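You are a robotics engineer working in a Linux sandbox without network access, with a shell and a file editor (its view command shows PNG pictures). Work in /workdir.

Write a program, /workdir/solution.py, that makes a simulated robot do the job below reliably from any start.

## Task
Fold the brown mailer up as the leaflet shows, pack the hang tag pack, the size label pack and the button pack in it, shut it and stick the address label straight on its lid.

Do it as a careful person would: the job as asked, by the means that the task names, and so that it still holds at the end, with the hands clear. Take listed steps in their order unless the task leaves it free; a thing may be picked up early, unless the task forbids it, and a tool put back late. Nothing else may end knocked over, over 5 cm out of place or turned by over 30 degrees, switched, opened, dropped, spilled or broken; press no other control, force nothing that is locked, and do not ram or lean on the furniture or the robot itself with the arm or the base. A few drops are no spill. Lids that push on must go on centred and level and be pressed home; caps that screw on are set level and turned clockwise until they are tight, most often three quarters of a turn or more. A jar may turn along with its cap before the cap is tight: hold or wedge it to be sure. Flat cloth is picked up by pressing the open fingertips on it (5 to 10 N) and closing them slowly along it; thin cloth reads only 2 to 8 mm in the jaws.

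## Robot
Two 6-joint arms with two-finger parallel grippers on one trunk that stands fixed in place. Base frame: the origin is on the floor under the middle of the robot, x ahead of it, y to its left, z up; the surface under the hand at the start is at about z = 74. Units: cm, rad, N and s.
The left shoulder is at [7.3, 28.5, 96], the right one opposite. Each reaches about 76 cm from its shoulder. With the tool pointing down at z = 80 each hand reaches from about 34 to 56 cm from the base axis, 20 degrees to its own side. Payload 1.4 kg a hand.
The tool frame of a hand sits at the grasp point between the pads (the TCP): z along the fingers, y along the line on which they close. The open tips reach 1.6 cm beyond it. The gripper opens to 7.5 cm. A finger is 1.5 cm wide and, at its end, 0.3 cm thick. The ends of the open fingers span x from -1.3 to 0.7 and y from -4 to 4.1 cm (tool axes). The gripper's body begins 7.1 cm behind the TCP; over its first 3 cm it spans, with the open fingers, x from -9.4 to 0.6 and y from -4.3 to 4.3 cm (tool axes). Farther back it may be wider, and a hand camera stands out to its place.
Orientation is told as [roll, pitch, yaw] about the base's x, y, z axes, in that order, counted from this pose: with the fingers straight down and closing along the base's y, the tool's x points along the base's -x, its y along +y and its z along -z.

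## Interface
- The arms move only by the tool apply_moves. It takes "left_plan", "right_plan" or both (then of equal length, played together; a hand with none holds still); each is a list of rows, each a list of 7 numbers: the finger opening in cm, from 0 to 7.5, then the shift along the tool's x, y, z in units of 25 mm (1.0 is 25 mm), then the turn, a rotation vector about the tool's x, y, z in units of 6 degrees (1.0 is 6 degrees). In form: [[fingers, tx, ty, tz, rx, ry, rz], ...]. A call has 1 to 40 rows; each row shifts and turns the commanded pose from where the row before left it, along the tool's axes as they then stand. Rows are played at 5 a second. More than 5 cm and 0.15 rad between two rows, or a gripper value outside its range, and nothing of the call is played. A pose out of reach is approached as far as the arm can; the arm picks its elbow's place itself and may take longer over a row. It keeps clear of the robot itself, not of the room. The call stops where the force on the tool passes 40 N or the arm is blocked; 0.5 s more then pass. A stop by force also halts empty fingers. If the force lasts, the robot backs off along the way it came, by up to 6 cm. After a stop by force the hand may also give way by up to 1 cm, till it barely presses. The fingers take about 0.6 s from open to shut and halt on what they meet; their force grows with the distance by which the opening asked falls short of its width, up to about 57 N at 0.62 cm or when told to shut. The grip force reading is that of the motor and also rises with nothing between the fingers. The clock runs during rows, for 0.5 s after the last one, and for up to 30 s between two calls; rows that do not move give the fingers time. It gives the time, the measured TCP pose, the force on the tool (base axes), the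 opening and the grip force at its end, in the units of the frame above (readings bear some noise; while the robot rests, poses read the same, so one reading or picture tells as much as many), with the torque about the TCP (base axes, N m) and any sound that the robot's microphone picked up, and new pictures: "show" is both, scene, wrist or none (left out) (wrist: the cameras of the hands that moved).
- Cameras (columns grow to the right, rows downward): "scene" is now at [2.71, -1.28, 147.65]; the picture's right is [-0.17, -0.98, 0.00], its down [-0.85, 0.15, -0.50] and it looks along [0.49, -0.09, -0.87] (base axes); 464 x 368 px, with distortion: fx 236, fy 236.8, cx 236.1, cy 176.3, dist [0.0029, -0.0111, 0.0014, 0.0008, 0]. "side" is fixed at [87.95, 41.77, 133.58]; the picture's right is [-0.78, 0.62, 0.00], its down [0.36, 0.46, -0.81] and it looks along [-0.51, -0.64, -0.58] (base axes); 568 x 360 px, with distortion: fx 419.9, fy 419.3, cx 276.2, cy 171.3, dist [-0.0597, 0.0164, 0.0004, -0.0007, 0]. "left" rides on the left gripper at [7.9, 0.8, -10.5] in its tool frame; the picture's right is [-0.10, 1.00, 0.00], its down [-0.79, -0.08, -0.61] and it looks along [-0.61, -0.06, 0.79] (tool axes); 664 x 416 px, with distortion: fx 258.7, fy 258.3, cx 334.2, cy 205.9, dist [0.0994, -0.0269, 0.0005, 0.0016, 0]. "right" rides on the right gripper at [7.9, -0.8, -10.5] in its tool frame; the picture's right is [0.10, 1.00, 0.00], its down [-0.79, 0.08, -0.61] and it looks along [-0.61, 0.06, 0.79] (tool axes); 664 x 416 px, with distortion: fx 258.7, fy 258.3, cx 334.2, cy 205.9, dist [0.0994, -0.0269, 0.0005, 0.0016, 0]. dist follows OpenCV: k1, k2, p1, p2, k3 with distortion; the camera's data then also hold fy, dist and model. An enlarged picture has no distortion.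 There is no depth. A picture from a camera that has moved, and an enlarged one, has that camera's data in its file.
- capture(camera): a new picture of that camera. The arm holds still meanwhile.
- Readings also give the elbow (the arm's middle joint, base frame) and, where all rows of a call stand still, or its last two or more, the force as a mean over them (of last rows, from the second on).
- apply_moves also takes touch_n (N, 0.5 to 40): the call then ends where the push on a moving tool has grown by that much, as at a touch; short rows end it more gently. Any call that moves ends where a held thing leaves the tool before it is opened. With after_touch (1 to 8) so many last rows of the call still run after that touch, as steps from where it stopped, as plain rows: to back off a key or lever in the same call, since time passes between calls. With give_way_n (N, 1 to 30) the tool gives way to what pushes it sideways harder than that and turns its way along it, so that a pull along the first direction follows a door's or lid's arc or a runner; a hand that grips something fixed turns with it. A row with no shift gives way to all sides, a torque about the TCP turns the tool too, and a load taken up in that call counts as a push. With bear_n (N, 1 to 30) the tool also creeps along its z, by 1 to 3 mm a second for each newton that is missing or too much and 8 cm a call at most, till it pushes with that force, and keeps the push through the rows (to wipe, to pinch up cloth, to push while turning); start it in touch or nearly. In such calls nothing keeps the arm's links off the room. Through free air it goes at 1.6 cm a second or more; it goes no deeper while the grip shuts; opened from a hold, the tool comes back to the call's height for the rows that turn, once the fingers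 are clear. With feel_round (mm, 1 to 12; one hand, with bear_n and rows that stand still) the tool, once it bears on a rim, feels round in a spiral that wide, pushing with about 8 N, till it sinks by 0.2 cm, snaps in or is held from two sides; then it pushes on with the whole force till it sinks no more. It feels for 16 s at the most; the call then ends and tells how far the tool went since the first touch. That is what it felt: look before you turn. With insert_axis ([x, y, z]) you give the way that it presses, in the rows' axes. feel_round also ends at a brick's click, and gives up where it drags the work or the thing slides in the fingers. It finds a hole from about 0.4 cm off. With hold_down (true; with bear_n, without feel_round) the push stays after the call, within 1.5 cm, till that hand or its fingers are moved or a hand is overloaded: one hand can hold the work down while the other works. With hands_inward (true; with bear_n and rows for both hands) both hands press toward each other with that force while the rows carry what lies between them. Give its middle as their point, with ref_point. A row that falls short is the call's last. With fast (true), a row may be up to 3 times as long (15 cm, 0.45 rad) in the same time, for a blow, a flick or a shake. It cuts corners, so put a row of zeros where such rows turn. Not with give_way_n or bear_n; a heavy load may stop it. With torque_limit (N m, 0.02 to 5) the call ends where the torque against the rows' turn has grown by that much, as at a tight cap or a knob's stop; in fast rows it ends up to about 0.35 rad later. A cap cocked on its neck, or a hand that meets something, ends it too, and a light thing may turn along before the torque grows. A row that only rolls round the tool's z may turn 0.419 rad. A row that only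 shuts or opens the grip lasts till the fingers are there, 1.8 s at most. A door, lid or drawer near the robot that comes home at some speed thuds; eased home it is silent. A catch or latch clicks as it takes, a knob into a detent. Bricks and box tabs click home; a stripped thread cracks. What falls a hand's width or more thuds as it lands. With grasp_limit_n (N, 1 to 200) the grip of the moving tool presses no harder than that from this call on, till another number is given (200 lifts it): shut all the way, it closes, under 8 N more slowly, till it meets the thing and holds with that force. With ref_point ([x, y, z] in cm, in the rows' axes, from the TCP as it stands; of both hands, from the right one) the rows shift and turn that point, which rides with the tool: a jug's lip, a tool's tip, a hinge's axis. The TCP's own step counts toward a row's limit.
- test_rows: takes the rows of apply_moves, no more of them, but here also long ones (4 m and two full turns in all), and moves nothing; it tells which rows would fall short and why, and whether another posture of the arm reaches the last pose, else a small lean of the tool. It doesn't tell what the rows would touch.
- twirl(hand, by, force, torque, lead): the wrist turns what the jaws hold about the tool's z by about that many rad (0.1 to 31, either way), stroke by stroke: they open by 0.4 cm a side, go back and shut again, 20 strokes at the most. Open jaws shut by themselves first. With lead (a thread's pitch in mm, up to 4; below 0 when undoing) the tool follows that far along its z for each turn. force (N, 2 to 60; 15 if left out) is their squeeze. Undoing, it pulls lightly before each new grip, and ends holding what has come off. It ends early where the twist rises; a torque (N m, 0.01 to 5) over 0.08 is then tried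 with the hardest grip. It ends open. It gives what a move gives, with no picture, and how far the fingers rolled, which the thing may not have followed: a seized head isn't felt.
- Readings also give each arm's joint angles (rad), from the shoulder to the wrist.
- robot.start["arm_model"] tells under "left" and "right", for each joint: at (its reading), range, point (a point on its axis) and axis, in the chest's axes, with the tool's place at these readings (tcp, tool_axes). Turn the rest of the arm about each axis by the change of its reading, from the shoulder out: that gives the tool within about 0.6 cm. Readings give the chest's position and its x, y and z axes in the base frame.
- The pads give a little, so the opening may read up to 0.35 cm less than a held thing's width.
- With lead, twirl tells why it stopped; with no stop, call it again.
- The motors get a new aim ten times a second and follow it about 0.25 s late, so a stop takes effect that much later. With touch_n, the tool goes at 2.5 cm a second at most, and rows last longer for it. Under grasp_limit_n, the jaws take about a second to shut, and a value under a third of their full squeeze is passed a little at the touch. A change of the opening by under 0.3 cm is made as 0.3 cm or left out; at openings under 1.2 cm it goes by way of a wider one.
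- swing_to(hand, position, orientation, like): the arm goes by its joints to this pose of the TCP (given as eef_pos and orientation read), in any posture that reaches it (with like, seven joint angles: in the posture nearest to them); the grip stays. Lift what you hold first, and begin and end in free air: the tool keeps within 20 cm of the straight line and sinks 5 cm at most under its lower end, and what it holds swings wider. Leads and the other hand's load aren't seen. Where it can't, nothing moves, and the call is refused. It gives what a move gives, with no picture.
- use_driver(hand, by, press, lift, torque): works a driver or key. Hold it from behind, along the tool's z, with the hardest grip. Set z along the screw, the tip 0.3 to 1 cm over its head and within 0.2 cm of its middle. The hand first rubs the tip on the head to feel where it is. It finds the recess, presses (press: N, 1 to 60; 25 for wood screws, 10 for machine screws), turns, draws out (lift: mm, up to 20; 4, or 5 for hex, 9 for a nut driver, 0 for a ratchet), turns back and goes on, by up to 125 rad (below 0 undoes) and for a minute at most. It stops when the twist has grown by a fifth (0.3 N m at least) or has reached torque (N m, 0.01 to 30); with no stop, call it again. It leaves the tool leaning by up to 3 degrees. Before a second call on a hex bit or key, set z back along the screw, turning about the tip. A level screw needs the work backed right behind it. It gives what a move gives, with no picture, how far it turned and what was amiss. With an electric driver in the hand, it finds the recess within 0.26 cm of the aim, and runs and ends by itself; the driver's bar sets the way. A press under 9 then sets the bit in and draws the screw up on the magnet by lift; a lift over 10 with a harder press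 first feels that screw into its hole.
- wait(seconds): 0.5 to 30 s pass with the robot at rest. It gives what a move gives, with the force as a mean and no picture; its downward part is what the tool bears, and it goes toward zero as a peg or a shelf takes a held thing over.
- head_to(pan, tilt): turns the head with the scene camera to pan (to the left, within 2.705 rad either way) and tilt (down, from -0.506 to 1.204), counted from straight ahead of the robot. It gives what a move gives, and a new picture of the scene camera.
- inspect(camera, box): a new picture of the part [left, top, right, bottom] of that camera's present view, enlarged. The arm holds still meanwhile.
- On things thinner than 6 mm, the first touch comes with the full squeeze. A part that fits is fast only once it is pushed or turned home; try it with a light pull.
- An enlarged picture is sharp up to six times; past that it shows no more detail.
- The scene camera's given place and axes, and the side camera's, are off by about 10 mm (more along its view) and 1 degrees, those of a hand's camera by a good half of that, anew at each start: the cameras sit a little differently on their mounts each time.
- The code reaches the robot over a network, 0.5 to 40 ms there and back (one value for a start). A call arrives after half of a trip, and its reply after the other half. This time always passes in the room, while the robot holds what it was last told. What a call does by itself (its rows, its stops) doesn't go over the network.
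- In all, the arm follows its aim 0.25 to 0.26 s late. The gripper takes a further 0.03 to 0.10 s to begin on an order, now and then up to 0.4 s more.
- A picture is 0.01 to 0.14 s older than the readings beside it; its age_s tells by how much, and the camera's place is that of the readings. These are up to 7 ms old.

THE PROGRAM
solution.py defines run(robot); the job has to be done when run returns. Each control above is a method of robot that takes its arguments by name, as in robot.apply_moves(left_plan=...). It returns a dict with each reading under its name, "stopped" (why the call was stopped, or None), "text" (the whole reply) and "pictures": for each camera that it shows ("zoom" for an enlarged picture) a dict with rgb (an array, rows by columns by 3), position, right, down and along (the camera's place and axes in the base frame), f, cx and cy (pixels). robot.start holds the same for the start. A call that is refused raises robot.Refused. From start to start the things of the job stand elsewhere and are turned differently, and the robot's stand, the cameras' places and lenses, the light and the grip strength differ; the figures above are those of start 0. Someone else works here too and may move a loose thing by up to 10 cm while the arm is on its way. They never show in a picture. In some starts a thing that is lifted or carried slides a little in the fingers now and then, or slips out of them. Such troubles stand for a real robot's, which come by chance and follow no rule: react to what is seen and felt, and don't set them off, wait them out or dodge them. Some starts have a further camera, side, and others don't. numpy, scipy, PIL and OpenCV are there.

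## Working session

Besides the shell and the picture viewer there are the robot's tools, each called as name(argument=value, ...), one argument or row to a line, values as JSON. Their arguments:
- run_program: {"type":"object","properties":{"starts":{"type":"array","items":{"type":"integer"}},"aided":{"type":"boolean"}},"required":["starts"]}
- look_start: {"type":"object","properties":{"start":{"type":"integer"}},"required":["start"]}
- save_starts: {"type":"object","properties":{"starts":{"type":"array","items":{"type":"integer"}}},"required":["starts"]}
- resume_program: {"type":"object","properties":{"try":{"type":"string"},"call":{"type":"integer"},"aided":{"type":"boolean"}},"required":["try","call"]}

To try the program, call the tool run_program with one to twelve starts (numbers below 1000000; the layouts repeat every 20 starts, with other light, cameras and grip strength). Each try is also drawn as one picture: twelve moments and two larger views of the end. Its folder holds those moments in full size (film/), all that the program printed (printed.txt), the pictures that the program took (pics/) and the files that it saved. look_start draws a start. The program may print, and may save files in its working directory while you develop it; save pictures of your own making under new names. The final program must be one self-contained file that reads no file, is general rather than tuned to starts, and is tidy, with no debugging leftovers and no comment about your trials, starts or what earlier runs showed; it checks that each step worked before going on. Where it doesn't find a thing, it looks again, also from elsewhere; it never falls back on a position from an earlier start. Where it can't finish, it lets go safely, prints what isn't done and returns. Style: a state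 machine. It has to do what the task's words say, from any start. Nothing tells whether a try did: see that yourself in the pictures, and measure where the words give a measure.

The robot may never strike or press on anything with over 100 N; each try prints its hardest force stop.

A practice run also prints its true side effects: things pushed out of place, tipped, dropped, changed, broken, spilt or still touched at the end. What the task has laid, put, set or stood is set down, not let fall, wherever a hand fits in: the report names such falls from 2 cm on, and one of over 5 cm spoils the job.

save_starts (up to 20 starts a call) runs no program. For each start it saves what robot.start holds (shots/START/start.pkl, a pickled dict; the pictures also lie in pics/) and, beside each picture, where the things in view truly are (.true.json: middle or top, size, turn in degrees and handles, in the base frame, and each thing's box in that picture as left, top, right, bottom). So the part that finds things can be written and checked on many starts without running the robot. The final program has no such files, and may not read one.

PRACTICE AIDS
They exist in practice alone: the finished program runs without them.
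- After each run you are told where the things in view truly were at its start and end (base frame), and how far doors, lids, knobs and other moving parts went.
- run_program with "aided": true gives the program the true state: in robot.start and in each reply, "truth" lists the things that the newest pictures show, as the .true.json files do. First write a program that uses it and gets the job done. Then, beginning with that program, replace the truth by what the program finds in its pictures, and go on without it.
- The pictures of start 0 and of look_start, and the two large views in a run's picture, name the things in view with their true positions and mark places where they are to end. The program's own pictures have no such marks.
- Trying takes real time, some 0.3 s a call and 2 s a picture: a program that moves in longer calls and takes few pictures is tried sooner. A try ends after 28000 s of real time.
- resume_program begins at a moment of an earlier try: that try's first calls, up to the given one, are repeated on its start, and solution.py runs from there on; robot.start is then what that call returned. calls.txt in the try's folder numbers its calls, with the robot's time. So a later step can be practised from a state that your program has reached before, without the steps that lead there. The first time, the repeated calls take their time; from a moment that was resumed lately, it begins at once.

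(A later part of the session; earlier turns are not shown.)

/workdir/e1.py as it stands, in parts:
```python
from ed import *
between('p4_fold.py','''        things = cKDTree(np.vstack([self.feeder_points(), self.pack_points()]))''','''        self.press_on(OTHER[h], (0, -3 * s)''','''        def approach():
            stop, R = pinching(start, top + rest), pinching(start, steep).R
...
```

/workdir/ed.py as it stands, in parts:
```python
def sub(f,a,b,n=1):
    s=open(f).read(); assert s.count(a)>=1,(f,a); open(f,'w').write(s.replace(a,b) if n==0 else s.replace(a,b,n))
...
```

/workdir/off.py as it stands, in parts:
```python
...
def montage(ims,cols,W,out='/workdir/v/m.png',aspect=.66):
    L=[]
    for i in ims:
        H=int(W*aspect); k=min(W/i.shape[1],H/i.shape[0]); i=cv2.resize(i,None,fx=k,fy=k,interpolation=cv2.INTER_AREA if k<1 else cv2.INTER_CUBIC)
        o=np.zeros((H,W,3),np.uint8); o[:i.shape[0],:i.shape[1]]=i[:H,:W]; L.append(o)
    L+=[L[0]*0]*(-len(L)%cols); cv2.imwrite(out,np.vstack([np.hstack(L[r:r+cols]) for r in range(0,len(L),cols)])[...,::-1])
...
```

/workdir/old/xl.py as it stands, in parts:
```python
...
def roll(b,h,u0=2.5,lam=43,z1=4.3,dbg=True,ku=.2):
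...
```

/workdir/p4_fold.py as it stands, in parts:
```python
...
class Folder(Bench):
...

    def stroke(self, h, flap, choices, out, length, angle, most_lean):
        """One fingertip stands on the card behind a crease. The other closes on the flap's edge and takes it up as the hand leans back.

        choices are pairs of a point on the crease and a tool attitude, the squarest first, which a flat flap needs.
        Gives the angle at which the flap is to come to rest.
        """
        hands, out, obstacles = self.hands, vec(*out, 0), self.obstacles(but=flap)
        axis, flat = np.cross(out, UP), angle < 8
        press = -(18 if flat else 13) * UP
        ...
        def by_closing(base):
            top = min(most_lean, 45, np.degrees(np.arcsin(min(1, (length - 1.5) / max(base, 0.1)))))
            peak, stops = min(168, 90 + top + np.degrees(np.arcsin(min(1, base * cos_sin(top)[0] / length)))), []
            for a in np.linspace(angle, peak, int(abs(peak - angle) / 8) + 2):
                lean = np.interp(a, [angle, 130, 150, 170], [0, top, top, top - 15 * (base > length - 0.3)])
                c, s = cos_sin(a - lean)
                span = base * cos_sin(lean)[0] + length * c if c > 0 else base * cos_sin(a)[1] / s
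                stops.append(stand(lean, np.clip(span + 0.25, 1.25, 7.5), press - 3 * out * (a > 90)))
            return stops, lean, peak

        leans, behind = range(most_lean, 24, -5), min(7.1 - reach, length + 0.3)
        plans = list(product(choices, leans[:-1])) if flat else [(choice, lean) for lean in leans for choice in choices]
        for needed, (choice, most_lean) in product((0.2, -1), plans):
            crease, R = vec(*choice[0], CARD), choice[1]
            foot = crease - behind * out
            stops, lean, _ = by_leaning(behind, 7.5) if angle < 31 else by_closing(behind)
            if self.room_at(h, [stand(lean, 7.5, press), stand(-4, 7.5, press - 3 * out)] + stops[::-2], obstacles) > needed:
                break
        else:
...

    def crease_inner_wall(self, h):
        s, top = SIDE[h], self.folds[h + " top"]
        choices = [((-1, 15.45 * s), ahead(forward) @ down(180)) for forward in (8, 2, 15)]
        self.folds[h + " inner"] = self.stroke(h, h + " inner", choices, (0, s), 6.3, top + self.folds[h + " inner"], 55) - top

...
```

```bash
cd /workdir && cat > sim2.py <<'E'
"""own 2D model of the roll. x = outward (v - 8.83), z up; cm, N"""
import mujoco, numpy as np
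D=np.radians; cs=lambda a:np.array([np.cos(D(a)),np.sin(D(a))])
def model(mu,mupad):
    # finger (local: tip corner at origin, -z towards tip, inner face at x=0, body at +x)
    def fing(s): return ' '.join(f'{s*x} {y} {z}' for y in (-1,1) for x,z in ((0,0),(.22,0),(.75,1.9),(2.7,5.4),(.35,5.4)))
    return mujoco.MjModel.from_xml_string(f'''<mujoco><option timestep="0.002" gravity="0 0 0" integrator="implicitfast" cone="elliptic" impratio="10"/>
<default><geom solref="0.006 1" solimp=".99 .999 .01" friction="0.3"/></default>
<asset><mesh name="a" vertex="{fing(1)}"/><mesh name="b" vertex="{fing(-1)}"/></asset><worldbody>
<geom type="box" pos="-0.33 0 3.0" size=".16 3 3.0" contype="4" conaffinity="0"/><geom type="box" pos="-5 0 -1" size="4.8 3 1.15" contype="4" conaffinity="0"/>
<body name="o"><joint name="o" axis="0 -1 0" damping=".5" armature=".01" range="-5 90.3"/><geom type="box" pos="3.3 0 0" size="3.0 2 .15" mass="1e-4" contype="1" conaffinity="2"/>
<body pos="6.31 0 0"><joint name="t" axis="0 -1 0" damping=".5" armature=".01" range="-5 95"/><geom type="box" pos=".335 0 0" size=".335 2 .15" mass="1e-4" contype="1" conaffinity="6"/>
<body pos=".67 0 0"><joint name="i" axis="0 -1 0" damping=".3" armature=".01"/><geom type="box" pos="3.1 0 0" size="3.1 2 .15" mass="1e-4" contype="1" conaffinity="6"/></body></body></body>
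<body name="h"><joint name="x" type="slide" axis="1 0 0" damping=".3" armature=".005"/><joint name="z" type="slide" axis="0 0 1" damping=".3" armature=".005"/><joint name="r" axis="0 1 0" damping="300" armature="5"/><geom size=".01" mass="1e-4" contype="0" conaffinity="0"/>
<geom type="box" pos="0 0 6.4" size="5 1 1" mass="1e-4" contype="2" conaffinity="1"/>
<body><joint name="a" type="slide" axis="1 0 0" damping="4" armature=".02"/><geom type="mesh" mesh="a" mass="1e-4" contype="2" conaffinity="1" priority="1" friction="{mu}"/></body>
<body><joint name="b" type="slide" axis="-1 0 0" damping="4" armature=".02"/><geom type="mesh" mesh="b" mass="1e-4" contype="2" conaffinity="1" priority="1" friction="{mu}"/></body></body>
</worldbody><equality><joint joint1="a" joint2="b" solref=".005 1" solimp=".99 .999 .01"/></equality></mujoco>''')
class Sim:
    def __init__(s,o0,i0,t0=0,k=(.255,.6,.12),fr=3,mu=.5,err=(0,0),lerr=.6,K=(2.8,4.)):
        s.m=model(mu,mu); s.d=mujoco.MjData(s.m); s.rest=np.array([o0,t0,i0],float); s.k=np.array(k); s.err=np.array(err); s.lerr=lerr; s.K=np.array(K)
        s.m.dof_frictionloss[:3]=s.k*fr; s.d.qpos[:3]=D(s.rest); s.cur=None
    def true(s,c):
        p,lean,g,f=c; ax=np.array([cs(lean)[0],-cs(lean)[1]])
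        return p+s.err+s.lerr*np.clip((lean-38)/16,0,1)*ax-.47*cs(lean)[::-1]
    def go(s,c,T=None):
        """c = (tip middle, lean, g, push)"""
        d=s.d
        if s.cur is None: s.cur=c; d.qpos[3:5]=s.true(c); d.qpos[5]=D(c[1]); d.qpos[6:8]=c[2]/2
        n=int((T or .25*max(1,np.linalg.norm(c[0]-s.cur[0])/2))/.002); a0,a1=s.true(s.cur),s.true(c)
        for j in range(1,n+1):
            k=j/n; q=np.degrees(d.qpos[:3]); s.rest=np.maximum(s.rest,.6*(q-16))
            d.qfrc_applied[:3]=-s.k*(q-s.rest)
            d.qfrc_applied[3:5]=s.K*(a0+k*(a1-a0)-d.qpos[3:5])+s.cur[3]+k*(c[3]-s.cur[3])
            d.qfrc_applied[5]=8000*(D(s.cur[1]+k*(c[1]-s.cur[1]))-d.qpos[5])
            d.qfrc_applied[6:8]=np.clip(180*(c[2]/2-d.qpos[6:8]),-50,50)
            mujoco.mj_step(s.m,d)
        s.cur=c
    def state(s):
        q=np.degrees(s.d.qpos[:3]); return f'o={q[0]:.0f} t={q[1]:.0f} i={q[2]:.0f} g={2*s.d.qpos[6]:.1f} lag={np.linalg.norm(s.true(s.cur)-s.d.qpos[3:5]):.1f}'
def moment(k,a,rest=-np.inf): return k*np.clip(a-rest,0,.4*a+9.6)
def nrm(a): return np.array([-np.sin(D(a)),np.cos(D(a))])   # towards the inside of the fold
def planA(outer0,rest,top0=0):
    def rolling(outer,top,bend,g=None,radius=4.3,off=0.,load=1):
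        top,bend=max(top,top0),max(bend,np.interp(outer,[outer0,85],[rest,rest+20]))
        lead=6.31*cs(outer)+.67*cs(outer+top)+radius*cs(outer+bend)-.15*nrm(outer+bend)
        across=lead-(2.57*cs(outer)-.25*nrm(outer))
        lean=np.clip(np.degrees(np.arctan2(across[1],-across[0])),2,np.interp(outer,[45,85],[38,54]))
        g=g or np.clip(across@nrm(outer)/cs(lean+outer-90)[0],np.clip(np.linalg.norm(across),1.3,5),7.5)
        closing=np.clip((bend-125)/30,0,1)
        push=(1-closing)*moment(.24,bend-top,rest-top0-3)/radius*nrm(outer+bend)+(outer>85)*np.array([-1.5,-2*closing])
        return lead-off*nrm(outer+bend)+g/2*cs(-lean)+.216*cs(lean)[::-1],lean,g,load*push
    def raising(share,**how):
        outer,top,bend,radius=(a+share*(b-a) for a,b in ((outer0,85),(0,8),(rest,68),(3.2,4.3)))
        return rolling(outer,top,bend,min(7.5,1.6+8*share),radius,**how)
    R=[raising(x) for x in np.linspace(.1,1,10)]
    return [[raising(0,off=2,load=0),raising(0,load=0)],R[:4],R[4:7],R[7:],[rolling(88,10,84,7.5),rolling(89,12,100)],
      [rolling(*x) for x in ((89,12,116),(89,12,130),(89,18,144),(90,32,157),(90,48,172))]]
def play(plan,*a,show=True,**k):
    s=Sim(*a,**k); o=[]
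    for stage in plan:
        for c in stage: s.go(c)
        s.go(c,.5); o.append(s.state())
    if show: print(' | '.join(o))
    return s
if __name__=='__main__':
    print('real R: 38/52 | 50/2/69 | 54/4/85 | 54/3/90 | 47/2/109 g6.1 | 74/1/113 g6'); print('real L: 34/34 | 60/1/34 | 79/3/39 | 90/8/56 | 90/12/95 | 90/40/128')
    for ki in (.06,.12,.24):
        for mu in (.1,.5,1):
            print(ki,mu); play(planA(37,48),37,48,k=(.255,.6,ki),mu=mu); play(planA(33,34),33,34,k=(.255,.6,ki),mu=mu,lerr=0)
E
time python3 sim2.py
```

```text
real R: 38/52 | 50/2/69 | 54/4/85 | 54/3/90 | 47/2/109 g6.1 | 74/1/113 g6
real L: 34/34 | 60/1/34 | 79/3/39 | 90/8/56 | 90/12/95 | 90/40/128
0.06 0.1
o=38 t=0 i=51 g=1.6 lag=0.0 | o=46 t=3 i=75 g=4.8 lag=0.1 | o=41 t=0 i=50 g=7.2 lag=0.2 | o=54 t=1 i=61 g=7.5 lag=0.5 | o=50 t=3 i=87 g=6.0 lag=1.5 | o=70 t=6 i=102 g=5.7 lag=0.9
o=34 t=1 i=39 g=1.6 lag=0.0 | o=45 t=3 i=67 g=4.8 lag=0.2 | o=41 t=0 i=42 g=7.2 lag=0.6 | o=59 t=1 i=52 g=7.5 lag=0.8 | o=50 t=3 i=87 g=6.0 lag=1.6 | o=70 t=6 i=103 g=5.7 lag=0.9
0.06 0.5
o=38 t=0 i=51 g=1.6 lag=0.0 | o=48 t=3 i=71 g=4.8 lag=0.1 | o=51 t=4 i=88 g=7.2 lag=0.1 | o=54 t=1 i=60 g=7.5 lag=0.5 | o=50 t=2 i=87 g=6.0 lag=1.5 | o=69 t=4 i=105 g=5.7 lag=0.8
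o=34 t=1 i=39 g=1.6 lag=0.0 | o=49 t=3 i=62 g=4.8 lag=0.2 | o=43 t=1 i=43 g=7.2 lag=0.3 | o=60 t=1 i=51 g=7.5 lag=0.8 | o=50 t=3 i=84 g=6.0 lag=1.6 | o=68 t=4 i=103 g=5.7 lag=0.6
0.06 1
o=37 t=0 i=52 g=1.6 lag=0.0 | o=51 t=2 i=68 g=4.8 lag=0.1 | o=56 t=4 i=83 g=7.2 lag=0.1 | o=53 t=1 i=58 g=7.5 lag=0.6 | o=50 t=2 i=86 g=6.0 lag=1.5 | o=69 t=4 i=104 g=5.7 lag=0.6
o=34 t=1 i=40 g=1.6 lag=0.0 | o=51 t=3 i=57 g=4.8 lag=0.2 | o=56 t=5 i=79 g=7.2 lag=0.2 | o=59 t=1 i=49 g=7.5 lag=0.8 | o=50 t=2 i=83 g=6.0 lag=1.6 | o=68 t=4 i=102 g=5.7 lag=0.4
0.12 0.1
o=39 t=0 i=49 g=1.6 lag=0.0 | o=51 t=4 i=65 g=4.8 lag=0.0 | o=55 t=7 i=81 g=7.2 lag=0.0 | o=55 t=2 i=58 g=7.5 lag=0.4 | o=49 t=5 i=85 g=6.0 lag=1.5 | o=71 t=9 i=99 g=5.7 lag=0.9
o=35 t=1 i=37 g=1.6 lag=0.0 | o=52 t=4 i=53 g=4.8 lag=0.1 | o=58 t=8 i=73 g=7.2 lag=0.1 | o=59 t=2 i=51 g=7.5 lag=0.8 | o=49 t=6 i=83 g=6.0 lag=1.6 | o=70 t=9 i=99 g=5.7 lag=0.9
0.12 0.5
o=38 t=0 i=50 g=1.6 lag=0.0 | o=54 t=3 i=62 g=4.8 lag=0.0 | o=61 t=6 i=74 g=7.2 lag=0.1 | o=54 t=3 i=67 g=7.5 lag=0.4 | o=49 t=5 i=84 g=6.0 lag=1.5 | o=70 t=9 i=98 g=5.7 lag=0.8
o=35 t=1 i=37 g=1.6 lag=0.0 | o=55 t=4 i=49 g=4.8 lag=0.1 | o=65 t=7 i=64 g=7.2 lag=0.1 | o=63 t=7 i=83 g=7.5 lag=0.6 | o=50 t=7 i=97 g=6.1 lag=1.6 | o=73 t=7 i=112 g=5.7 lag=0.7
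0.12 1
o=37 t=1 i=51 g=1.6 lag=0.1 | o=55 t=3 i=59 g=4.8 lag=0.1 | o=64 t=5 i=71 g=7.2 lag=0.1 | o=75 t=7 i=81 g=7.5 lag=0.2 | o=85 t=10 i=99 g=6.0 lag=0.3 | o=92 t=19 i=148 g=1.5 lag=0.3
o=34 t=1 i=38 g=1.6 lag=0.0 | o=56 t=3 i=46 g=4.8 lag=0.2 | o=68 t=6 i=59 g=7.2 lag=0.2 | o=85 t=8 i=66 g=7.5 lag=0.3 | o=90 t=10 i=93 g=6.0 lag=0.2 | o=92 t=19 i=148 g=1.5 lag=0.3
0.24 0.1
o=39 t=0 i=49 g=1.6 lag=0.0 | o=55 t=4 i=57 g=4.8 lag=0.0 | o=64 t=8 i=67 g=7.2 lag=0.1 | o=70 t=13 i=79 g=7.5 lag=0.1 | o=84 t=17 i=90 g=6.0 lag=0.2 | o=91 t=37 i=133 g=1.5 lag=0.2
o=36 t=1 i=35 g=1.6 lag=0.0 | o=57 t=4 i=43 g=4.8 lag=0.1 | o=69 t=9 i=54 g=7.2 lag=0.0 | o=84 t=12 i=61 g=7.5 lag=0.0 | o=90 t=19 i=82 g=6.0 lag=0.0 | o=91 t=37 i=133 g=1.5 lag=0.2
0.24 0.5
o=39 t=0 i=49 g=1.6 lag=0.0 | o=56 t=4 i=55 g=4.8 lag=0.0 | o=66 t=7 i=64 g=7.2 lag=0.1 | o=81 t=10 i=69 g=7.5 lag=0.2 | o=90 t=16 i=86 g=6.0 lag=0.1 | o=91 t=36 i=133 g=1.5 lag=0.4
o=36 t=1 i=36 g=1.6 lag=0.0 | o=57 t=4 i=42 g=4.8 lag=0.1 | o=71 t=8 i=51 g=7.2 lag=0.1 | o=89 t=10 i=55 g=7.5 lag=0.2 | o=90 t=20 i=80 g=6.0 lag=0.1 | o=91 t=36 i=133 g=1.5 lag=0.4
0.24 1
o=38 t=1 i=50 g=1.6 lag=0.1 | o=57 t=3 i=55 g=4.8 lag=0.1 | o=68 t=7 i=63 g=7.2 lag=0.1 | o=83 t=9 i=67 g=7.5 lag=0.2 | o=91 t=17 i=84 g=6.0 lag=0.2 | o=91 t=35 i=132 g=1.5 lag=0.8
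o=35 t=1 i=37 g=1.6 lag=0.1 | o=58 t=4 i=41 g=4.8 lag=0.1 | o=72 t=7 i=49 g=7.2 lag=0.1 | o=90 t=9 i=53 g=7.5 lag=0.2 | o=91 t=23 i=77 g=6.0 lag=0.3 | o=91 t=35 i=132 g=1.5 lag=0.8
real	0m1.699s
user	0m1.742s
sys	0m0.020s
```

```bash
cd /workdir && for r in 105 106 107 108 110 111 112 114 115 116 131; do for d in runs/${r}_start*; do [ -f $d/log.txt ] && { echo "== $d"; grep -E "^  TR.* (ro|lo)=" $d/log.txt | head -9 | cut -c1-150; }; done; done 2>/dev/null | head -120
```

```text
== runs/105_start100
  TR 494 start ro=? rt=? ri=? box [39.7 -4.6] -3 0 | r g=3.02 gf=0 tip=[-14.58 -26.55  24.32] f=[0. 0. 1.] read=[ 0. -0.  0.]
  TR 500 touch ro=43.0 rt=1.4 ri=35.3 box [39.7 -4.6] -3 0 | r g=5.00 gf=0 tip=[  2.91 -16.9    5.74] f=[ 0.  0. -0.] read=[ 0. -1. -3.]
  TR 502 r88 ro=90.4 rt=13.9 ri=96.5 box [39.7 -4.6] -3 0 | r g=4.03 gf=1 tip=[ 2.89 -7.83  5.65] f=[-1.  0. -4.] read=[ 2. -0. -0.]
  TR 506 r105 ro=90.3 rt=12.7 ri=114.6 box [39.7 -4.6] -3 0 | r g=3.17 gf=1 tip=[ 2.79 -7.68  5.21] f=[-1. -0. -3.] read=[ 1. -0.  1.]
  TR 510 r122 ro=90.3 rt=10.8 ri=128.4 box [39.7 -4.5] -3 0 | r g=2.74 gf=1 tip=[ 2.63 -7.61  4.78] f=[-1.  0. -2.] read=[ 0. -1.  1.]
  TR 514 r132 ro=90.3 rt=26.2 ri=125.2 box [39.7 -4.5] -3 0 | r g=2.12 gf=7 tip=[ 2.63 -7.74  4.63] f=[ 3.  1. -4.] read=[-5. -4.  5.]
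  TR 520 a3.6 ro=90.4 rt=31.6 ri=124.6 box [40.  -4.7] -2 0 | r g=1.84 gf=9 tip=[ 3.19 -7.98  4.63] f=[ 5.  2. -7.] read=[-4. -2.  6.]
  TR 524 a3.1 ro=90.4 rt=35.2 ri=124.3 box [40.  -4.7] -1 0 | r g=1.69 gf=12 tip=[ 3.38 -8.15  4.58] f=[  7.   2. -10.] read=[-5. -3.  9.]
  TR 528 a2.7 ro=90.4 rt=39.7 ri=124.2 box [40.1 -4.7] -1 0 | r g=1.48 gf=16 tip=[ 3.64 -8.24  4.55] f=[  9.   3. -12.] read=[-5. -3. 10.]
== runs/106_start102
  TR 525 start ro=? rt=? ri=? box [39.7 -4.1] -4 0 | r g=3.00 gf=0 tip=[-14.42 -26.51  24.37] f=[-0.  0.  0.] read=[ 0. -0.  1.]
  TR 531 touch ro=41.5 rt=0.5 ri=33.4 box [39.7 -4.1] -4 0 | r g=5.02 gf=0 tip=[  2.89 -16.83   5.52] f=[-2. -1.  2.] read=[ 1. -0. -0.]
  TR 533 r88 ro=90.4 rt=13.2 ri=94.7 box [39.7 -4.1] -4 0 | r g=4.03 gf=1 tip=[ 3.   -7.74  6.01] f=[ 1.  1. -5.] read=[-0. -0.  1.]
  TR 537 r105 ro=89.9 rt=12.5 ri=110.1 box [39.7 -4.1] -4 0 | r g=3.37 gf=0 tip=[ 2.88 -7.37  5.53] f=[-0. -0. -3.] read=[ 0. -0.  1.]
  TR 541 r122 ro=90.2 rt=9.9 ri=128.5 box [39.7 -4.1] -4 0 | r g=2.71 gf=1 tip=[ 2.8  -7.39  4.99] f=[-1. -0. -1.] read=[ 0. -0.  1.]
  TR 546 r132 ro=90.4 rt=27.7 ri=125.2 box [39.7 -4.2] -4 0 | r g=2.15 gf=2 tip=[ 2.79 -7.54  4.63] f=[ 1.  1. -2.] read=[-2. -4.  2.]
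  TR 551 a3.6 ro=90.4 rt=32.8 ri=124.4 box [39.9 -4.3] -3 0 | r g=1.95 gf=4 tip=[ 3.22 -7.95  4.54] f=[ 3.  0. -5.] read=[-2. -0.  6.]
  TR 555 a3.1 ro=90.4 rt=38.5 ri=123.6 box [40.  -4.4] -2 0 | r g=1.68 gf=6 tip=[ 3.44 -8.09  4.44] f=[ 5.  1. -8.] read=[-3. -1.  7.]
  TR 559 a2.7 ro=90.4 rt=43.7 ri=123.7 box [40.1 -4.4] -2 0 | r g=1.39 gf=12 tip=[ 3.61 -8.2   4.31] f=[ 6.  1. -9.] read=[-4. -2.  9.]
== runs/107_start102
  TR 532 r88 ro=90.3 rt=12.6 ri=96.5 box [39.7 -4.1] -3 0 | r g=6.01 gf=1 tip=[ 2.74 -6.83  4.75] f=[ 1.  0. -3.] read=[-0. -1. -1.]
  TR 536 r172 ro=90.4 rt=45.8 ri=123.6 box [39.6 -4. ] -3 0 | r g=1.58 gf=12 tip=[ 2.55 -7.99  2.88] f=[ 2.  1. -3.] read=[-2. -2.  3.]
  TR 542 a ro=90.3 rt=51.9 ri=121.9 box [39.8 -4. ] -3 0 | r g=1.35 gf=3 tip=[ 2.73 -8.27  2.1 ] f=[  3.  -1. -11.] read=[-3.  2. 15.]
  TR 546 p24,1.3 ro=90.2 rt=54.6 ri=119.9 box [39.8 -4. ] -3 0 | r g=1.32 gf=2 tip=[ 2.32 -8.47  1.73] f=[  4.  -1. -20.] read=[-2.  1. 24.]
  TR 549 p10,1.3 ro=90.1 rt=57.5 ri=117.5 box [39.9 -4.1] -3 0 | r g=1.29 gf=2 tip=[ 2.84 -8.08  2.15] f=[ 0. -1. -8.] read=[ 1. -0. 14.]
  TR 551 p10,0 ro=90.4 rt=60.0 ri=119.6 box [39.9 -4.1] -3 0 | r g=0.86 gf=30 tip=[ 2.85 -8.21  2.12] f=[ 2. -0. -8.] read=[ 0. -2. 14.]
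  TR 553 p27,0 ro=90.4 rt=60.3 ri=119.3 box [39.9 -4.1] -3 0 | r g=0.86 gf=30 tip=[ 2.24 -8.62  1.36] f=[  3.  -2. -20.] read=[ 2.  2. 27.]
  TR 555 p27,1.3 ro=89.7 rt=66.7 ri=108.8 box [39.9 -4.1] -3 0 | r g=1.29 gf=0 tip=[ 2.34 -8.53  1.38] f=[  3.  -2. -22.] read=[-0.  1. 28.]
  TR 557 p10,1.3 ro=89.6 rt=70.0 ri=105.7 box [39.9 -4.1] -3 0 | r g=1.29 gf=0 tip=[ 3.   -8.16  2.21] f=[  2.  -0. -11.] read=[-2.  1. 16.]
== runs/108_start102
== runs/110_start102
  TR 537 r88 ro=90.4 rt=12.4 ri=95.9 box [39.8 -4.1] -4 0 | r g=6.01 gf=0 tip=[ 2.77 -6.85  4.78] f=[ 1.  1. -3.] read=[-1. -1.  0.]
  TR 540 r172 ro=90.3 rt=46.9 ri=122.6 box [40.  -4.1] -4 1 | r g=1.62 gf=6 tip=[ 2.76 -8.04  2.95] f=[ 1.  1. -3.] read=[-1. -2.  2.]
  TR 543 a ro=90.4 rt=51.8 ri=121.9 box [39.9 -4.2] -4 0 | r g=1.35 gf=4 tip=[ 2.86 -8.3   2.55] f=[  6.  -0. -15.] read=[-2. -2.  5.]
  TR 545 p20,1.3,200 ro=90.4 rt=51.8 ri=122.1 box [39.9 -4.2] -4 0 | r g=1.35 gf=4 tip=[ 2.6  -8.37  2.08] f=[  2.  -2. -14.] read=[1. 1. 7.]
  TR 547 p24,1.3,200 ro=90.3 rt=53.0 ri=121.3 box [39.9 -4.2] -4 0 | r g=1.32 gf=2 tip=[ 2.5  -8.36  1.98] f=[  4.  -1. -20.] read=[ 1.  1. 12.]
  TR 549 p10,0,25 ro=90.4 rt=57.6 ri=121.8 box [39.9 -4.2] -4 0 | r g=0.82 gf=36 tip=[ 2.63 -8.55  2.16] f=[  2.   0. -10.] read=[ 2.  1. -0.]
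  TR 551 p10,0,5 ro=90.4 rt=58.0 ri=121.5 box [39.8 -4.3] -4 0 | r g=0.82 gf=36 tip=[ 2.56 -8.69  2.18] f=[ 2. -0. -9.] read=[ 0.  1. -0.]
  TR 553 p24,0,5 ro=90.4 rt=58.5 ri=121.0 box [39.7 -4.3] -4 0 | r g=0.82 gf=36 tip=[ 2.36 -8.79  1.96] f=[  3.  -2. -19.] read=[ 3.  2. 11.]
  TR 555 p29,0,5 ro=90.4 rt=58.7 ri=120.8 box [39.7 -4.3] -4 0 | r g=0.82 gf=36 tip=[ 2.14 -8.91  1.77] f=[  5.  -1. -24.] read=[ 1.  2. 17.]
== runs/111_start102
== runs/114_start102
  TR 552 p22,1.3 ro=90.4 rt=50.6 ri=122.8 box [39.4 -4.1] -5 0 | r g=1.35 gf=8 tip=[ 2.5  -7.99  2.05] f=[  3.   1. -18.] read=[-2. -1. 22.]
  TR 557 p12,1.3 ro=90.4 rt=53.2 ri=121.6 box [39.5 -4.1] -5 0 | r g=1.25 gf=3 tip=[ 2.69 -8.02  2.17] f=[  1.   0. -10.] read=[-0. -1. 13.]
  TR 560 p12,0 ro=90.4 rt=57.7 ri=121.8 box [39.5 -4.1] -5 0 | r g=0.82 gf=33 tip=[ 2.69 -8.17  2.16] f=[  2.   0. -10.] read=[ 2.  0. 13.]
  TR 563 p23,0 ro=90.4 rt=58.8 ri=120.8 box [39.5 -4.1] -5 0 | r g=0.82 gf=33 tip=[ 2.4  -8.31  1.93] f=[  4.   1. -19.] read=[ 1. -1. 26.]
  TR 566 p23,1.3 ro=89.9 rt=65.5 ri=109.7 box [39.5 -4.1] -5 0 | r g=1.32 gf=1 tip=[ 2.53 -8.04  1.99] f=[  2.   0. -18.] read=[-3. -3. 24.]
  TR 569 p28,1.3 ro=89.6 rt=69.6 ri=105.8 box [39.5 -4.1] -5 0 | r g=1.32 gf=2 tip=[ 2.21 -8.31  1.49] f=[  2.   1. -20.] read=[-2. -2. 27.]
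  TR 572 p32,1.3 ro=89.5 rt=71.2 ri=104.3 box [39.5 -4.1] -5 0 | r g=1.32 gf=2 tip=[ 2.18 -8.3   1.44] f=[  4.   1. -25.] read=[-1. -5. 34.]
  TR 575 p34,1.3 ro=89.6 rt=71.3 ri=104.2 box [39.5 -4.1] -5 0 | r g=1.32 gf=2 tip=[ 2.28 -8.3   1.54] f=[  4.   1. -27.] read=[-3. -6. 36.]
  TR 578 p12,1.3 ro=89.6 rt=70.5 ri=105.0 box [39.5 -4.1] -5 0 | r g=1.29 gf=0 tip=[ 2.97 -8.    2.46] f=[  3.   1. -13.] read=[-1. -2. 17.]
== runs/115_start102
  TR 536 p24,1.3,200,r0 ro=90.3 rt=53.8 ri=120.6 box [39.4 -4.1] -5 0 | r g=1.32 gf=2 tip=[ 2.2  -8.55  1.55] f=[  2.  -2. -18.] read=[-3. -1. 26.]
  TR 539 p12,1.3,200,r0 ro=90.2 rt=55.8 ri=119.0 box [39.5 -4.2] -4 0 | r g=1.29 gf=1 tip=[ 2.74 -8.16  2.11] f=[  2.  -1. -11.] read=[-0. -1. 15.]
  TR 541 p12,0.95,200,r0 ro=90.4 rt=60.5 ri=119.1 box [39.5 -4.2] -4 0 | r g=0.92 gf=6 tip=[ 2.77 -8.4   2.05] f=[  1.  -1. -10.] read=[-2. -2. 14.]
  TR 543 p22,0.95,200,r0 ro=90.3 rt=62.2 ri=117.5 box [39.5 -4.2] -4 0 | r g=0.89 gf=5 tip=[ 2.62 -8.64  1.8 ] f=[  2.  -1. -17.] read=[-2.  1. 24.]
  TR 545 p29,0.95,200,r0 ro=90.1 rt=65.4 ri=114.4 box [39.5 -4.2] -4 0 | r g=0.92 gf=6 tip=[ 2.17 -8.84  1.28] f=[  3.  -2. -23.] read=[-1.  0. 28.]
  TR 547 p12,1.3,200,r0 ro=89.6 rt=70.2 ri=105.6 box [39.5 -4.2] -4 0 | r g=1.32 gf=0 tip=[ 2.87 -8.33  2.01] f=[  2.  -1. -11.] read=[-1. -0. 17.]
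  TR 549 p12,0.85,200,r0 ro=90.0 rt=69.5 ri=110.6 box [39.5 -4.2] -4 0 | r g=0.89 gf=19 tip=[ 2.87 -8.47  2.03] f=[  1.  -1. -11.] read=[-2. -1. 14.]
  TR 551 p22,0.85,200,r0 ro=90.0 rt=69.5 ri=110.5 box [39.5 -4.2] -4 0 | r g=0.89 gf=19 tip=[ 2.59 -8.65  1.78] f=[  2.  -1. -18.] read=[-1.  0. 22.]
  TR 553 p29,0.85,200,r0 ro=89.9 rt=69.7 ri=110.3 box [39.5 -4.2] -4 0 | r g=0.89 gf=19 tip=[ 2.29 -8.89  1.27] f=[  2.  -2. -22.] read=[-1.  1. 28.]
== runs/116_start102
== runs/131_start176
  TR 563 roll_wall0 ro=38.0 rt=-0.6 ri=51.2 front=? lo=36.1 box [40.2 -5.1] -1 0 | r g=1.60 gf=0 tip=[  2.81 -15.6    8.47] f=[ 2.  1. -1.] read=[ 1. 
  TR 569 roll_wall ro=52.0 rt=2.6 ri=76.8 front=? lo=36.1 box [40.2 -5.1] -1 0 | r g=5.04 gf=0 tip=[  3.11 -11.15   9.04] f=[ 1.  1. -1.] read=[ 1. -1
  TR 575 roll_wall0 ro=57.6 rt=-7.6 ri=93.1 front=? lo=29.2 box [41.8 -3.9] 3 1 | r g=6.44 gf=32 tip=[ 5.59 -8.18  7.97] f=[  8.  11. -14.] read=[ -8.
  TR 581 roll_wall ro=47.2 rt=-3.6 ri=117.1 front=? lo=13.5 box [41.9 -3.8] 2 3 | r g=6.41 gf=55 tip=[ 5.7  -8.69  6.34] f=[  4.   6. -12.] read=[-1. 
  TR 587 roll_wall0 ro=65.7 rt=-3.7 ri=118.8 front=? lo=3.8 box [42.  -3.7] 1 4 | r g=6.38 gf=56 tip=[ 5.63 -6.88  6.37] f=[  3.   2. -11.] read=[-4. 
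  TR 593 roll_wall0 ro=68.0 rt=? ri=118.8 front=? lo=16.6 box [42.1 -3.6] 0 2 | r g=6.38 gf=56 tip=[ 5.25 -6.82  5.79] f=[ 10.   2. -24.] read=[-9. -4
  TR 599 press0 ro=69.5 rt=? ri=118.7 front=? lo=7.2 box [42.1 -3.6] 1 3 | r g=6.38 gf=55 tip=[ 5.64 -6.71  6.27] f=[ 1.  1. -8.] read=[-2. -3.  8.] |
  TR 606 press2 ro=72.9 rt=? ri=117.3 front=? lo=1.6 box [41.6 -4. ] 1 4 | r g=6.38 gf=56 tip=[ 5.24 -6.55  6.32] f=[ 1. -2. -4.] read=[-2. -2.  5.] |
  TR 613 press4 ro=73.7 rt=-2.5 ri=116.9 front=? lo=5.0 box [41.6 -3.9] 0 1 | r g=6.38 gf=55 tip=[ 4.43 -6.49  5.27] f=[  2.  -3. -20.] read=[-6. -2. 
```

```bash
cd /workdir && for s in 130_start176 130_start161 130_start162 130_start165 130_start179 128_start158; do echo "== $s"; grep -A1 -E "crease_inner_wall|crease_outer" runs/$s/log.txt | grep LOOK | sed 's/.*pred//' | awk -F'|' '{print $1 "=>" $2}' | sed -E 's/ (front|back|lid|tuck|[lr][fb]e|[lr]w)=-?[0-9]+//g' | tr '\n' ';'; echo; done
```

```text
== 130_start176
 ri=23 => ri=7 ; ri=29 => ri=27 ; ri=78 => ri=62 ; li=18 => ri=62 ; li=19 => ri=62 ; li=19 => li=16 ri=62 ; li=30 => li=28 ri=61 ; li=37 => li=34 ri=61 ; ro=42 ri=61 => li=32 ro=40 ri=49 ; lo=42 li=36 => lo=43 li=34 ro=40 ri=49 ;
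== 130_start161
 ri=24 => ri=5 ; ri=28 => ri=26 ; ri=77 => ri=61 ; li=18 => li=2 ri=61 ; li=20 => li=18 ri=61 ; li=30 => li=32 ri=60 ; li=37 => li=38 ri=60 ; ro=42 ri=57 => li=36 ro=38 ri=48 ; lo=42 li=35 => lo=43 li=36 ro=38 ri=48 ;
== 130_start162
 ri=25 => ri=23 ; ri=38 => ri=39 ; li=21 => li=6 ri=39 ; li=29 => li=28 ri=38 ; li=78 => li=62 ri=38 ; ro=42 ri=39 => li=55 ro=43 ri=34 ; lo=42 li=58 => lo=40 li=48 ro=42 ri=34 ;
== 130_start165
 ri=25 => ri=23 ; ri=38 => ri=38 ; li=18 => li=11 ri=38 ; li=27 => li=25 ri=38 ; li=77 => li=69 ri=38 ; ro=42 ri=37 => li=58 ro=43 ri=35 ; lo=42 li=60 => lo=42 li=52 ro=43 ri=35 ;
== 130_start179
 ri=25 => ri=21 ; ri=37 => rt=2 ri=41 ; li=20 => li=19 rt=2 ri=41 ; li=34 => li=39 rt=2 ri=41 ; ro=42 ri=42 => li=37 ro=42 ri=36 ; lo=42 li=39 => lo=40 li=39 ro=42 ri=36 ;
== 128_start158
 ri=25 => ri=25 ; ri=36 => rt=2 ri=39 ; li=22 => li=22 ri=38 ; li=33 => li=32 ri=38 ; ro=42 ri=39 => li=31 ro=43 ri=34 ; lo=42 li=32 => lo=41 li=33 ro=42 ri=34 ;
```

```bash
cd /workdir && cat ed.py
python3 - <<'E'
from ed import *
sub('p4_fold.py','def stroke(self, h, flap, choices, out, length, angle, most_lean):','def stroke(self, h, flap, choices, out, length, angle, most_lean, most_bend=168):')
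sub('p4_fold.py','peak, stops = min(168, 90 + top','peak, stops = min(most_bend, 90 + top')
sub('p4_fold.py','leans, behind = range(most_lean, 24, -5)','leans, behind = range(min(most_lean, int(most_bend - angle) + 2), 24, -5)')
sub('p4_fold.py','''    def crease_inner_wall(self, h):
''','''    def crease_inner_wall(self, h):
        """Bends the inner wall no farther than need be: a limp crease would not take the outer wall along in the roll."""
''')
sub('p4_fold.py','top + self.folds[h + " inner"], 55) - top','top + self.folds[h + " inner"], 55, 76) - top')
E
grep -n "most_bend" p4_fold.py; sed -n '/^LABEL/p;/^FEEDER/p' p2_see.py; sed -n '/^def search_label/,/^def table_bounds/p' p2_see.py; grep -E "take_label|hang|label|STOP|PRINT" runs/130_start163/log.txt | tail -12 | cut -c1-250;  grep -E "take_label|hang|label|STOP|PRINT" runs/128_start143/log.txt | tail -12 | cut -c1-250
```

```text
def sub(f,a,b,n=1):
    s=open(f).read(); assert s.count(a)>=1,(f,a); open(f,'w').write(s.replace(a,b) if n==0 else s.replace(a,b,n))
def between(f,a,b,new):
    s=open(f).read(); i=s.index(a); j=s.index(b,i) if b else len(s); open(f,'w').write(s[:i]+new+s[j:])
78:    def stroke(self, h, flap, choices, out, length, angle, most_lean, most_bend=168):
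109:            peak, stops = min(most_bend, 90 + top + np.degrees(np.arcsin(min(1, base * cos_sin(top)[0] / length)))), []
117:        leans, behind = range(min(most_lean, int(most_bend - angle) + 2), 24, -5), min(7.1 - reach, length + 0.3)
LABEL, FEEDER, FEEDER_BEHIND = vec(8, 6, 0), vec(11.8, 12, 7.5), 4.4
LABEL_GRIP = 2.8                         # from the label's middle to where the fingertips hold it
def search_label(view):
    """Rough places and headings of what looks like the white label on its dark feeder."""
    grid = level_grid(np.arange(22, 85, 0.5), np.arange(-5, 50, 0.5), TABLE + FEEDER[2])

    def pattern(places):
        beyond = (abs(places) - LABEL[:2] / 2).max(-1)
        border = -1.0 * ((beyond > 0.4) & (beyond < 2) & (places[..., 0] > -1))
        return 1.0 * (beyond < -0.3), border * (places[..., 1] > 0), border * (places[..., 1] < 0), -1.0 * ((beyond > 0.4) & (beyond < 1.5))

    light, tint = top_view(view, grid)
    evidence = np.clip((without_print(light.astype(np.float32), 3) + 0.3) / 0.25, -1, 1) * (light > -3) * (np.abs(tint) < 0.3).all(-1)
    return search_pattern(evidence, grid, range(-84, 85, 6), pattern, 0.5)


def fit_label(view, centre, heading):
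    """The exact place and heading of the label, if it is seen lying level near these."""
    x, share = fit_outline(view, whiteness(view, centre), lambda x: block(x[:3], x[3], LABEL), (*centre, heading), (2, 2, 0.3, 20))
    return (x[:3], x[3]) if share > 0.6 else None


def fit_hanging_label(view, grip, axes):
    """How far the label is shifted sideways and turned in the fingers, from which it hangs along these axes; None if it is not seen."""
    def corners_of(x):
        along, across, twist, droop = x
        return grip + block(vec(LABEL_GRIP + along, across, 0), twist, LABEL) @ (axes @ ahead(-droop)).T

    start = np.zeros(4)
    x, share = fit_outline(view, whiteness(view, corners_of(start).mean(0)), corners_of, start, (0.7, 1, 12, 8))
    return x[1:3] if share > 0.45 else None


def table_bounds(view):
- 924 take_label
- 930 stick_label
   hang None true (array([ 7.24, 31.38, -1.58]), np.float64(5.021692798912653))
   hang None true (array([ 7.24, 31.38, -1.58]), np.float64(5.021692798912653))
- 958 rub_label
PRINT While pressing the label down: the label is not seen on the lid
- 977 rub_label
PRINT While pressing the label down: the label is not seen on the lid
- 998 rub_label
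PRINT While pressing the label down: the label is not seen on the lid
PRINT Gave up pressing the label down. Not done: pressing the label down
label in box frame [ 2.88 29.22  7.6 ] 5.0 1
   STOP 492 stopped in row 8 (left hand): the held thing left the tool; the commanded pose is now the measured one
   STOP 494 stopped in row 4 (left hand): the held thing left the tool; the commanded pose is now the measured one
- 526 pack hang tag pack 175.80265648172707 10 0
- 526 take_pack hang tag pack 175.80265648172707 10
- 555 pack size label pack 138.59807891176354 0 1
- 555 take_pack size label pack 138.59807891176354 0
PRINT While sticking the label on: the label is not in view
PRINT While sticking the label on: the label is not in view
PRINT While sticking the label on: the label is not in view
PRINT While sticking the label on: the label is not in view
PRINT Gave up sticking the label on. Not done: sticking the label on; pressing the label down
label in box frame [-3.16 27.53  2.7 ] 104.0 65
```

```bash
cd /workdir && for d in runs/121_start* runs/128_start* runs/130_start*; do n=$(grep -m1 "take_label" $d/log.txt | awk '{print $2}'); [ -n "$n" ] && echo "$(basename $d) $(grep -m1 -A8 take_label $d/log.txt | grep -E 'STOP|hang|SHORT' | cut -c1-120 | tr '\n' ' ' | sed 's/  */ /g; s/array//g')"; done; sed -n '/ take_label/,$p' runs/130_start163/log.txt | head -3; n=$(grep -m1 "take_label" runs/130_start163/log.txt | awk '{print $2}'); sed -n "$((n-2)),$((n+16))p" runs/130_start163/calls.txt | cut -c1-260
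```

```text
121_start131  hang [ 0.3 -0.68] true (([ 3.08, 0.06, -0.02]), np.float64(-0.15972789093734718)) 
121_start133  hang [ 0.17 -1.03] true (([ 3.08, -0.11, 0.08]), np.float64(-0.3049609277449292)) 
121_start136  hang [ 0.15 -0.67] true (([3.73, 0.05, 0.06]), np.float64(0.08334003846692895)) 
121_start138 
121_start139  hang [ 0.17 -0.03] true (([ 3.76, -0.1 , -0.01]), np.float64(-0.13521257321659164)) 
121_start142  hang [ 0.16 -0.55] true (([ 3.3 , -0.14, 0. ]), np.float64(-0.13176694053339588)) 
128_start144  hang [ 0.19 -0.42] true (([ 3.43, -0.03, 0. ]), np.float64(0.3862610002042288)) 
128_start145  hang [ 0.01 -0.16] true (([ 3.19, -0.22, -0.09]), np.float64(-0.35001654431252405)) 
128_start146  hang [ 0.35 -0.15] true (([ 3.42, -0.05, -0.1 ]), np.float64(0.3180846471944676)) 
128_start148  hang [-0.13 -0.55] true (([ 3.65, -0.18, 0.05]), np.float64(-0.1760910662618187)) 
128_start149  hang [-0.29 -0.77] true (([ 3.28, -0.47, -0.12]), np.float64(-0.12059753802657269)) 
128_start150  hang [ 0.16 -0.24] true (([3.13, 0.11, 0.02]), np.float64(-0.268216043981198)) STOP 796 stopped in row 5 (left hand): the arm was blocked (arm near the other arm); the commanded pose is now the me SHORT 797 play<swing<travel<free_hands left hand row 2 (row 2: the arm would meet the other arm; short by 1.3 cm and SHORT 798 play<swing<travel<free_hands left hand row 1 (row 1: the arm would meet the other arm; short by 3.6 cm and 
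128_start152  hang [ 0.09 -0.34] true (([ 3.61, -0.16, 0.07]), np.float64(0.060408333575708184)) 
128_start154  hang [-0.07 0.01] true (([ 3.34, -0.29, 0.02]), np.float64(0.09364982891187879)) 
128_start155  hang [ 0.26 -0.53] true (([ 3.62, -0.17, 0.1 ]), np.float64(0.22276619815718846)) 
128_start157  hang [-0.03 0.12] true (([ 3.67, -0.33, 0.05]), np.float64(0.5712532136819846)) 
130_start160  hang [ 0.1 -0.19] true (([ 3.34, -0.24, 0.06]), np.float64(-0.19955268287714034)) 
130_start163  hang None true (([ 7.24, 31.38, -1.58]), np.float64(5.021692798912653)) hang None true (([ 7.24, 31.38, -1.58]), np.float64(5.021692798912653)) 
130_start165  hang [-0.04 0.04] true (([ 3.4 , -0.25, 0.06]), np.float64(-0.3890993367186013)) 
130_start167  hang [-0.3 -0.75] true (([ 3.45, -0.41, -0.17]), np.float64(-0.7759430388447299)) 
130_start169  hang [ 0.14 -0.37] true (([ 3.22, -0.09, -0.04]), np.float64(-0.11916241467980626)) 
130_start171  hang [0.28 0.35] true (([3.64, 0. , 0.14]), np.float64(0.653819420304643)) 
130_start173  hang [-0.06 -0.77] true (([ 3.11, -0.37, 0.01]), np.float64(-1.233019034967782)) 
130_start176  hang [ 0.41 -0.64] true (([3.52, 0.02, 0.1 ]), np.float64(0.07461969420020864)) 
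130_start178  hang [0.26 0.11] true (([ 3.35, -0.11, -0.1 ]), np.float64(0.07795958017189264)) 
130_start179  hang [-0.1 -0.36] true (([ 3.66, -0.48, -0.08]), np.float64(-1.1427067513622546)) 
- 924 take_label
- 930 stick_label
   hang None true (array([ 7.24, 31.38, -1.58]), np.float64(5.021692798912653))
922 1306.9 s swing_to
923 1308.0 s head_to
924 1308.0 s inspect
925 1311.2 s apply_moves
926 1312.0 s swing_to
927 1312.7 s apply_moves
928 1315.1 s apply_moves
929 1316.4 s apply_moves
930 1318.5 s apply_moves
931 1321.1 s apply_moves
932 1321.8 s swing_to
933 1324.9 s apply_moves
934 1325.6 s swing_to
935 1326.4 s apply_moves
936 1327.4 s apply_moves
937 1328.1 s swing_to
938 1328.8 s apply_moves
939 1331.8 s apply_moves
940 1332.5 s swing_to
```

```bash
cd /workdir && ls runs/130_start163/pics | grep png | tail -32 | tr '\n' ' '; grep -E "   label|gauge|cal " runs/130_start163/log.txt | cut -c1-250; cat runs/130_start163/printed.txt | tail -5; ls runs/130_start163/*.pkl | tail -8; grep -E "LOOK" runs/130_start163/log.txt | tail -5 | cut -c1-200
```

```text
848_scene.png 849_zoom.png 852_right.png 867_scene.png 868_zoom.png 869_left.png 870_right.png 887_scene.png 888_zoom.png 889_left.png 890_right.png 905_scene.png 906_zoom.png 907_left.png 908_right.png 923_scene.png 924_zoom.png 925_left.png 926_right.png 956_scene.png 957_zoom.png 958_left.png 959_right.png 964_scene.png 965_zoom.png 968_left.png 976_right.png 979_right.png 984_scene.png 985_zoom.png 986_zoom.png 987_zoom.png gauge (array([ 34.1, -11.2,  74. ]), array([ 34.16, -11.22,  74.  ]), np.float64(-0.22272512882651085)) bounds 19.0 -49.0 63.0 (17, 68, -48)
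cal right 0.99 [-0.1  0.9 -0.5 -3.3  0.  -1.6]
cal left 0.97 [-0.1  0.5 -0.5  1.5  0.1 -0.8]
   label (array([43.96, 24.46, 81.55]), np.float64(-7.317334320132421)) (array([43.99, 24.54, 81.5 ]), np.float64(-7.222725128826511))
   label (array([43.96, 24.46, 81.55]), np.float64(-7.333771555507999)) (array([43.99, 24.54, 81.5 ]), np.float64(-7.222725128826511))
runs/130_start163/d0935_hang.pkl
runs/130_start163/d0938_hang.pkl
runs/130_start163/d0969_look.pkl
runs/130_start163/d0973_look.pkl
runs/130_start163/d0990_look.pkl
runs/130_start163/d0994_look.pkl
runs/130_start163/d1011_look.pkl
runs/130_start163/d1015_look.pkl
  LOOK 973 t=1380 [42.6 -4.3] -2  | pred base=0 lid=88 tuck=85 lw=95 | front=89 back=93 lid=88 tuck=85 lfe=90 lbe=90 lo=90 lt=90 li=90 lw=94 rfe=90 rbe=90 ro=90 rt=75 ri=104 rw=92 | share 0.94 WRONG r
  LOOK 990 t=1412 [42.6 -4.4] -2  | pred lid=88 | front=89 back=92 lid=90 tuck=84 lfe=90 lbe=90 lo=90 lt=90 li=90 lw=94 rfe=90 rbe=90 ro=90 rt=75 ri=104 rw=92 | share 0.92 WRONG rt=82/75 lt=82/90 ri=9
  LOOK 994 t=1415 [42.6 -4.3] -2  | pred base=0 lid=90 tuck=84 lw=100 | front=89 back=92 lid=85 tuck=84 lfe=90 lbe=90 lo=90 lt=90 li=90 lw=94 rfe=90 rbe=90 ro=90 rt=75 ri=104 rw=92 | share 0.92 WRONG 
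  LOOK 1011 t=1447 [42.6 -4.3] -2  | pred lid=85 | front=89 back=92 lid=85 tuck=84 lfe=90 lbe=90 lo=90 lt=90 li=90 lw=94 rfe=90 rbe=90 ro=90 rt=75 ri=104 rw=92 | share 0.95 WRONG rt=82/75 lt=82/90 ri=
  LOOK 1015 t=1450 [42.6 -4.4] -2  | pred base=0 lid=85 tuck=84 lw=120 | front=89 back=92 lid=90 tuck=119 lfe=90 lbe=90 lo=90 lt=90 li=90 lw=94 rfe=90 rbe=90 ro=90 rt=75 ri=104 rw=92 | share 0.95 WRON
```

```bash
cd /workdir && python3 - <<'E'
from off import *
d='runs/130_start163/pics/'
ims=[cv2.imread(d+f+'.png')[...,::-1] for f in ('965_zoom','968_left','985_zoom','986_zoom')]
montage(ims,2,640)
E
ls runs/130_start163/film
```

```text
00_0s.png
01_110s.png
02_319s.png
03_492s.png
04_793s.png
05_949s.png
06_1066s.png
07_1142s.png
08_1298s.png
09_1376s.png
10_1414s.png
11_1465s.png
```

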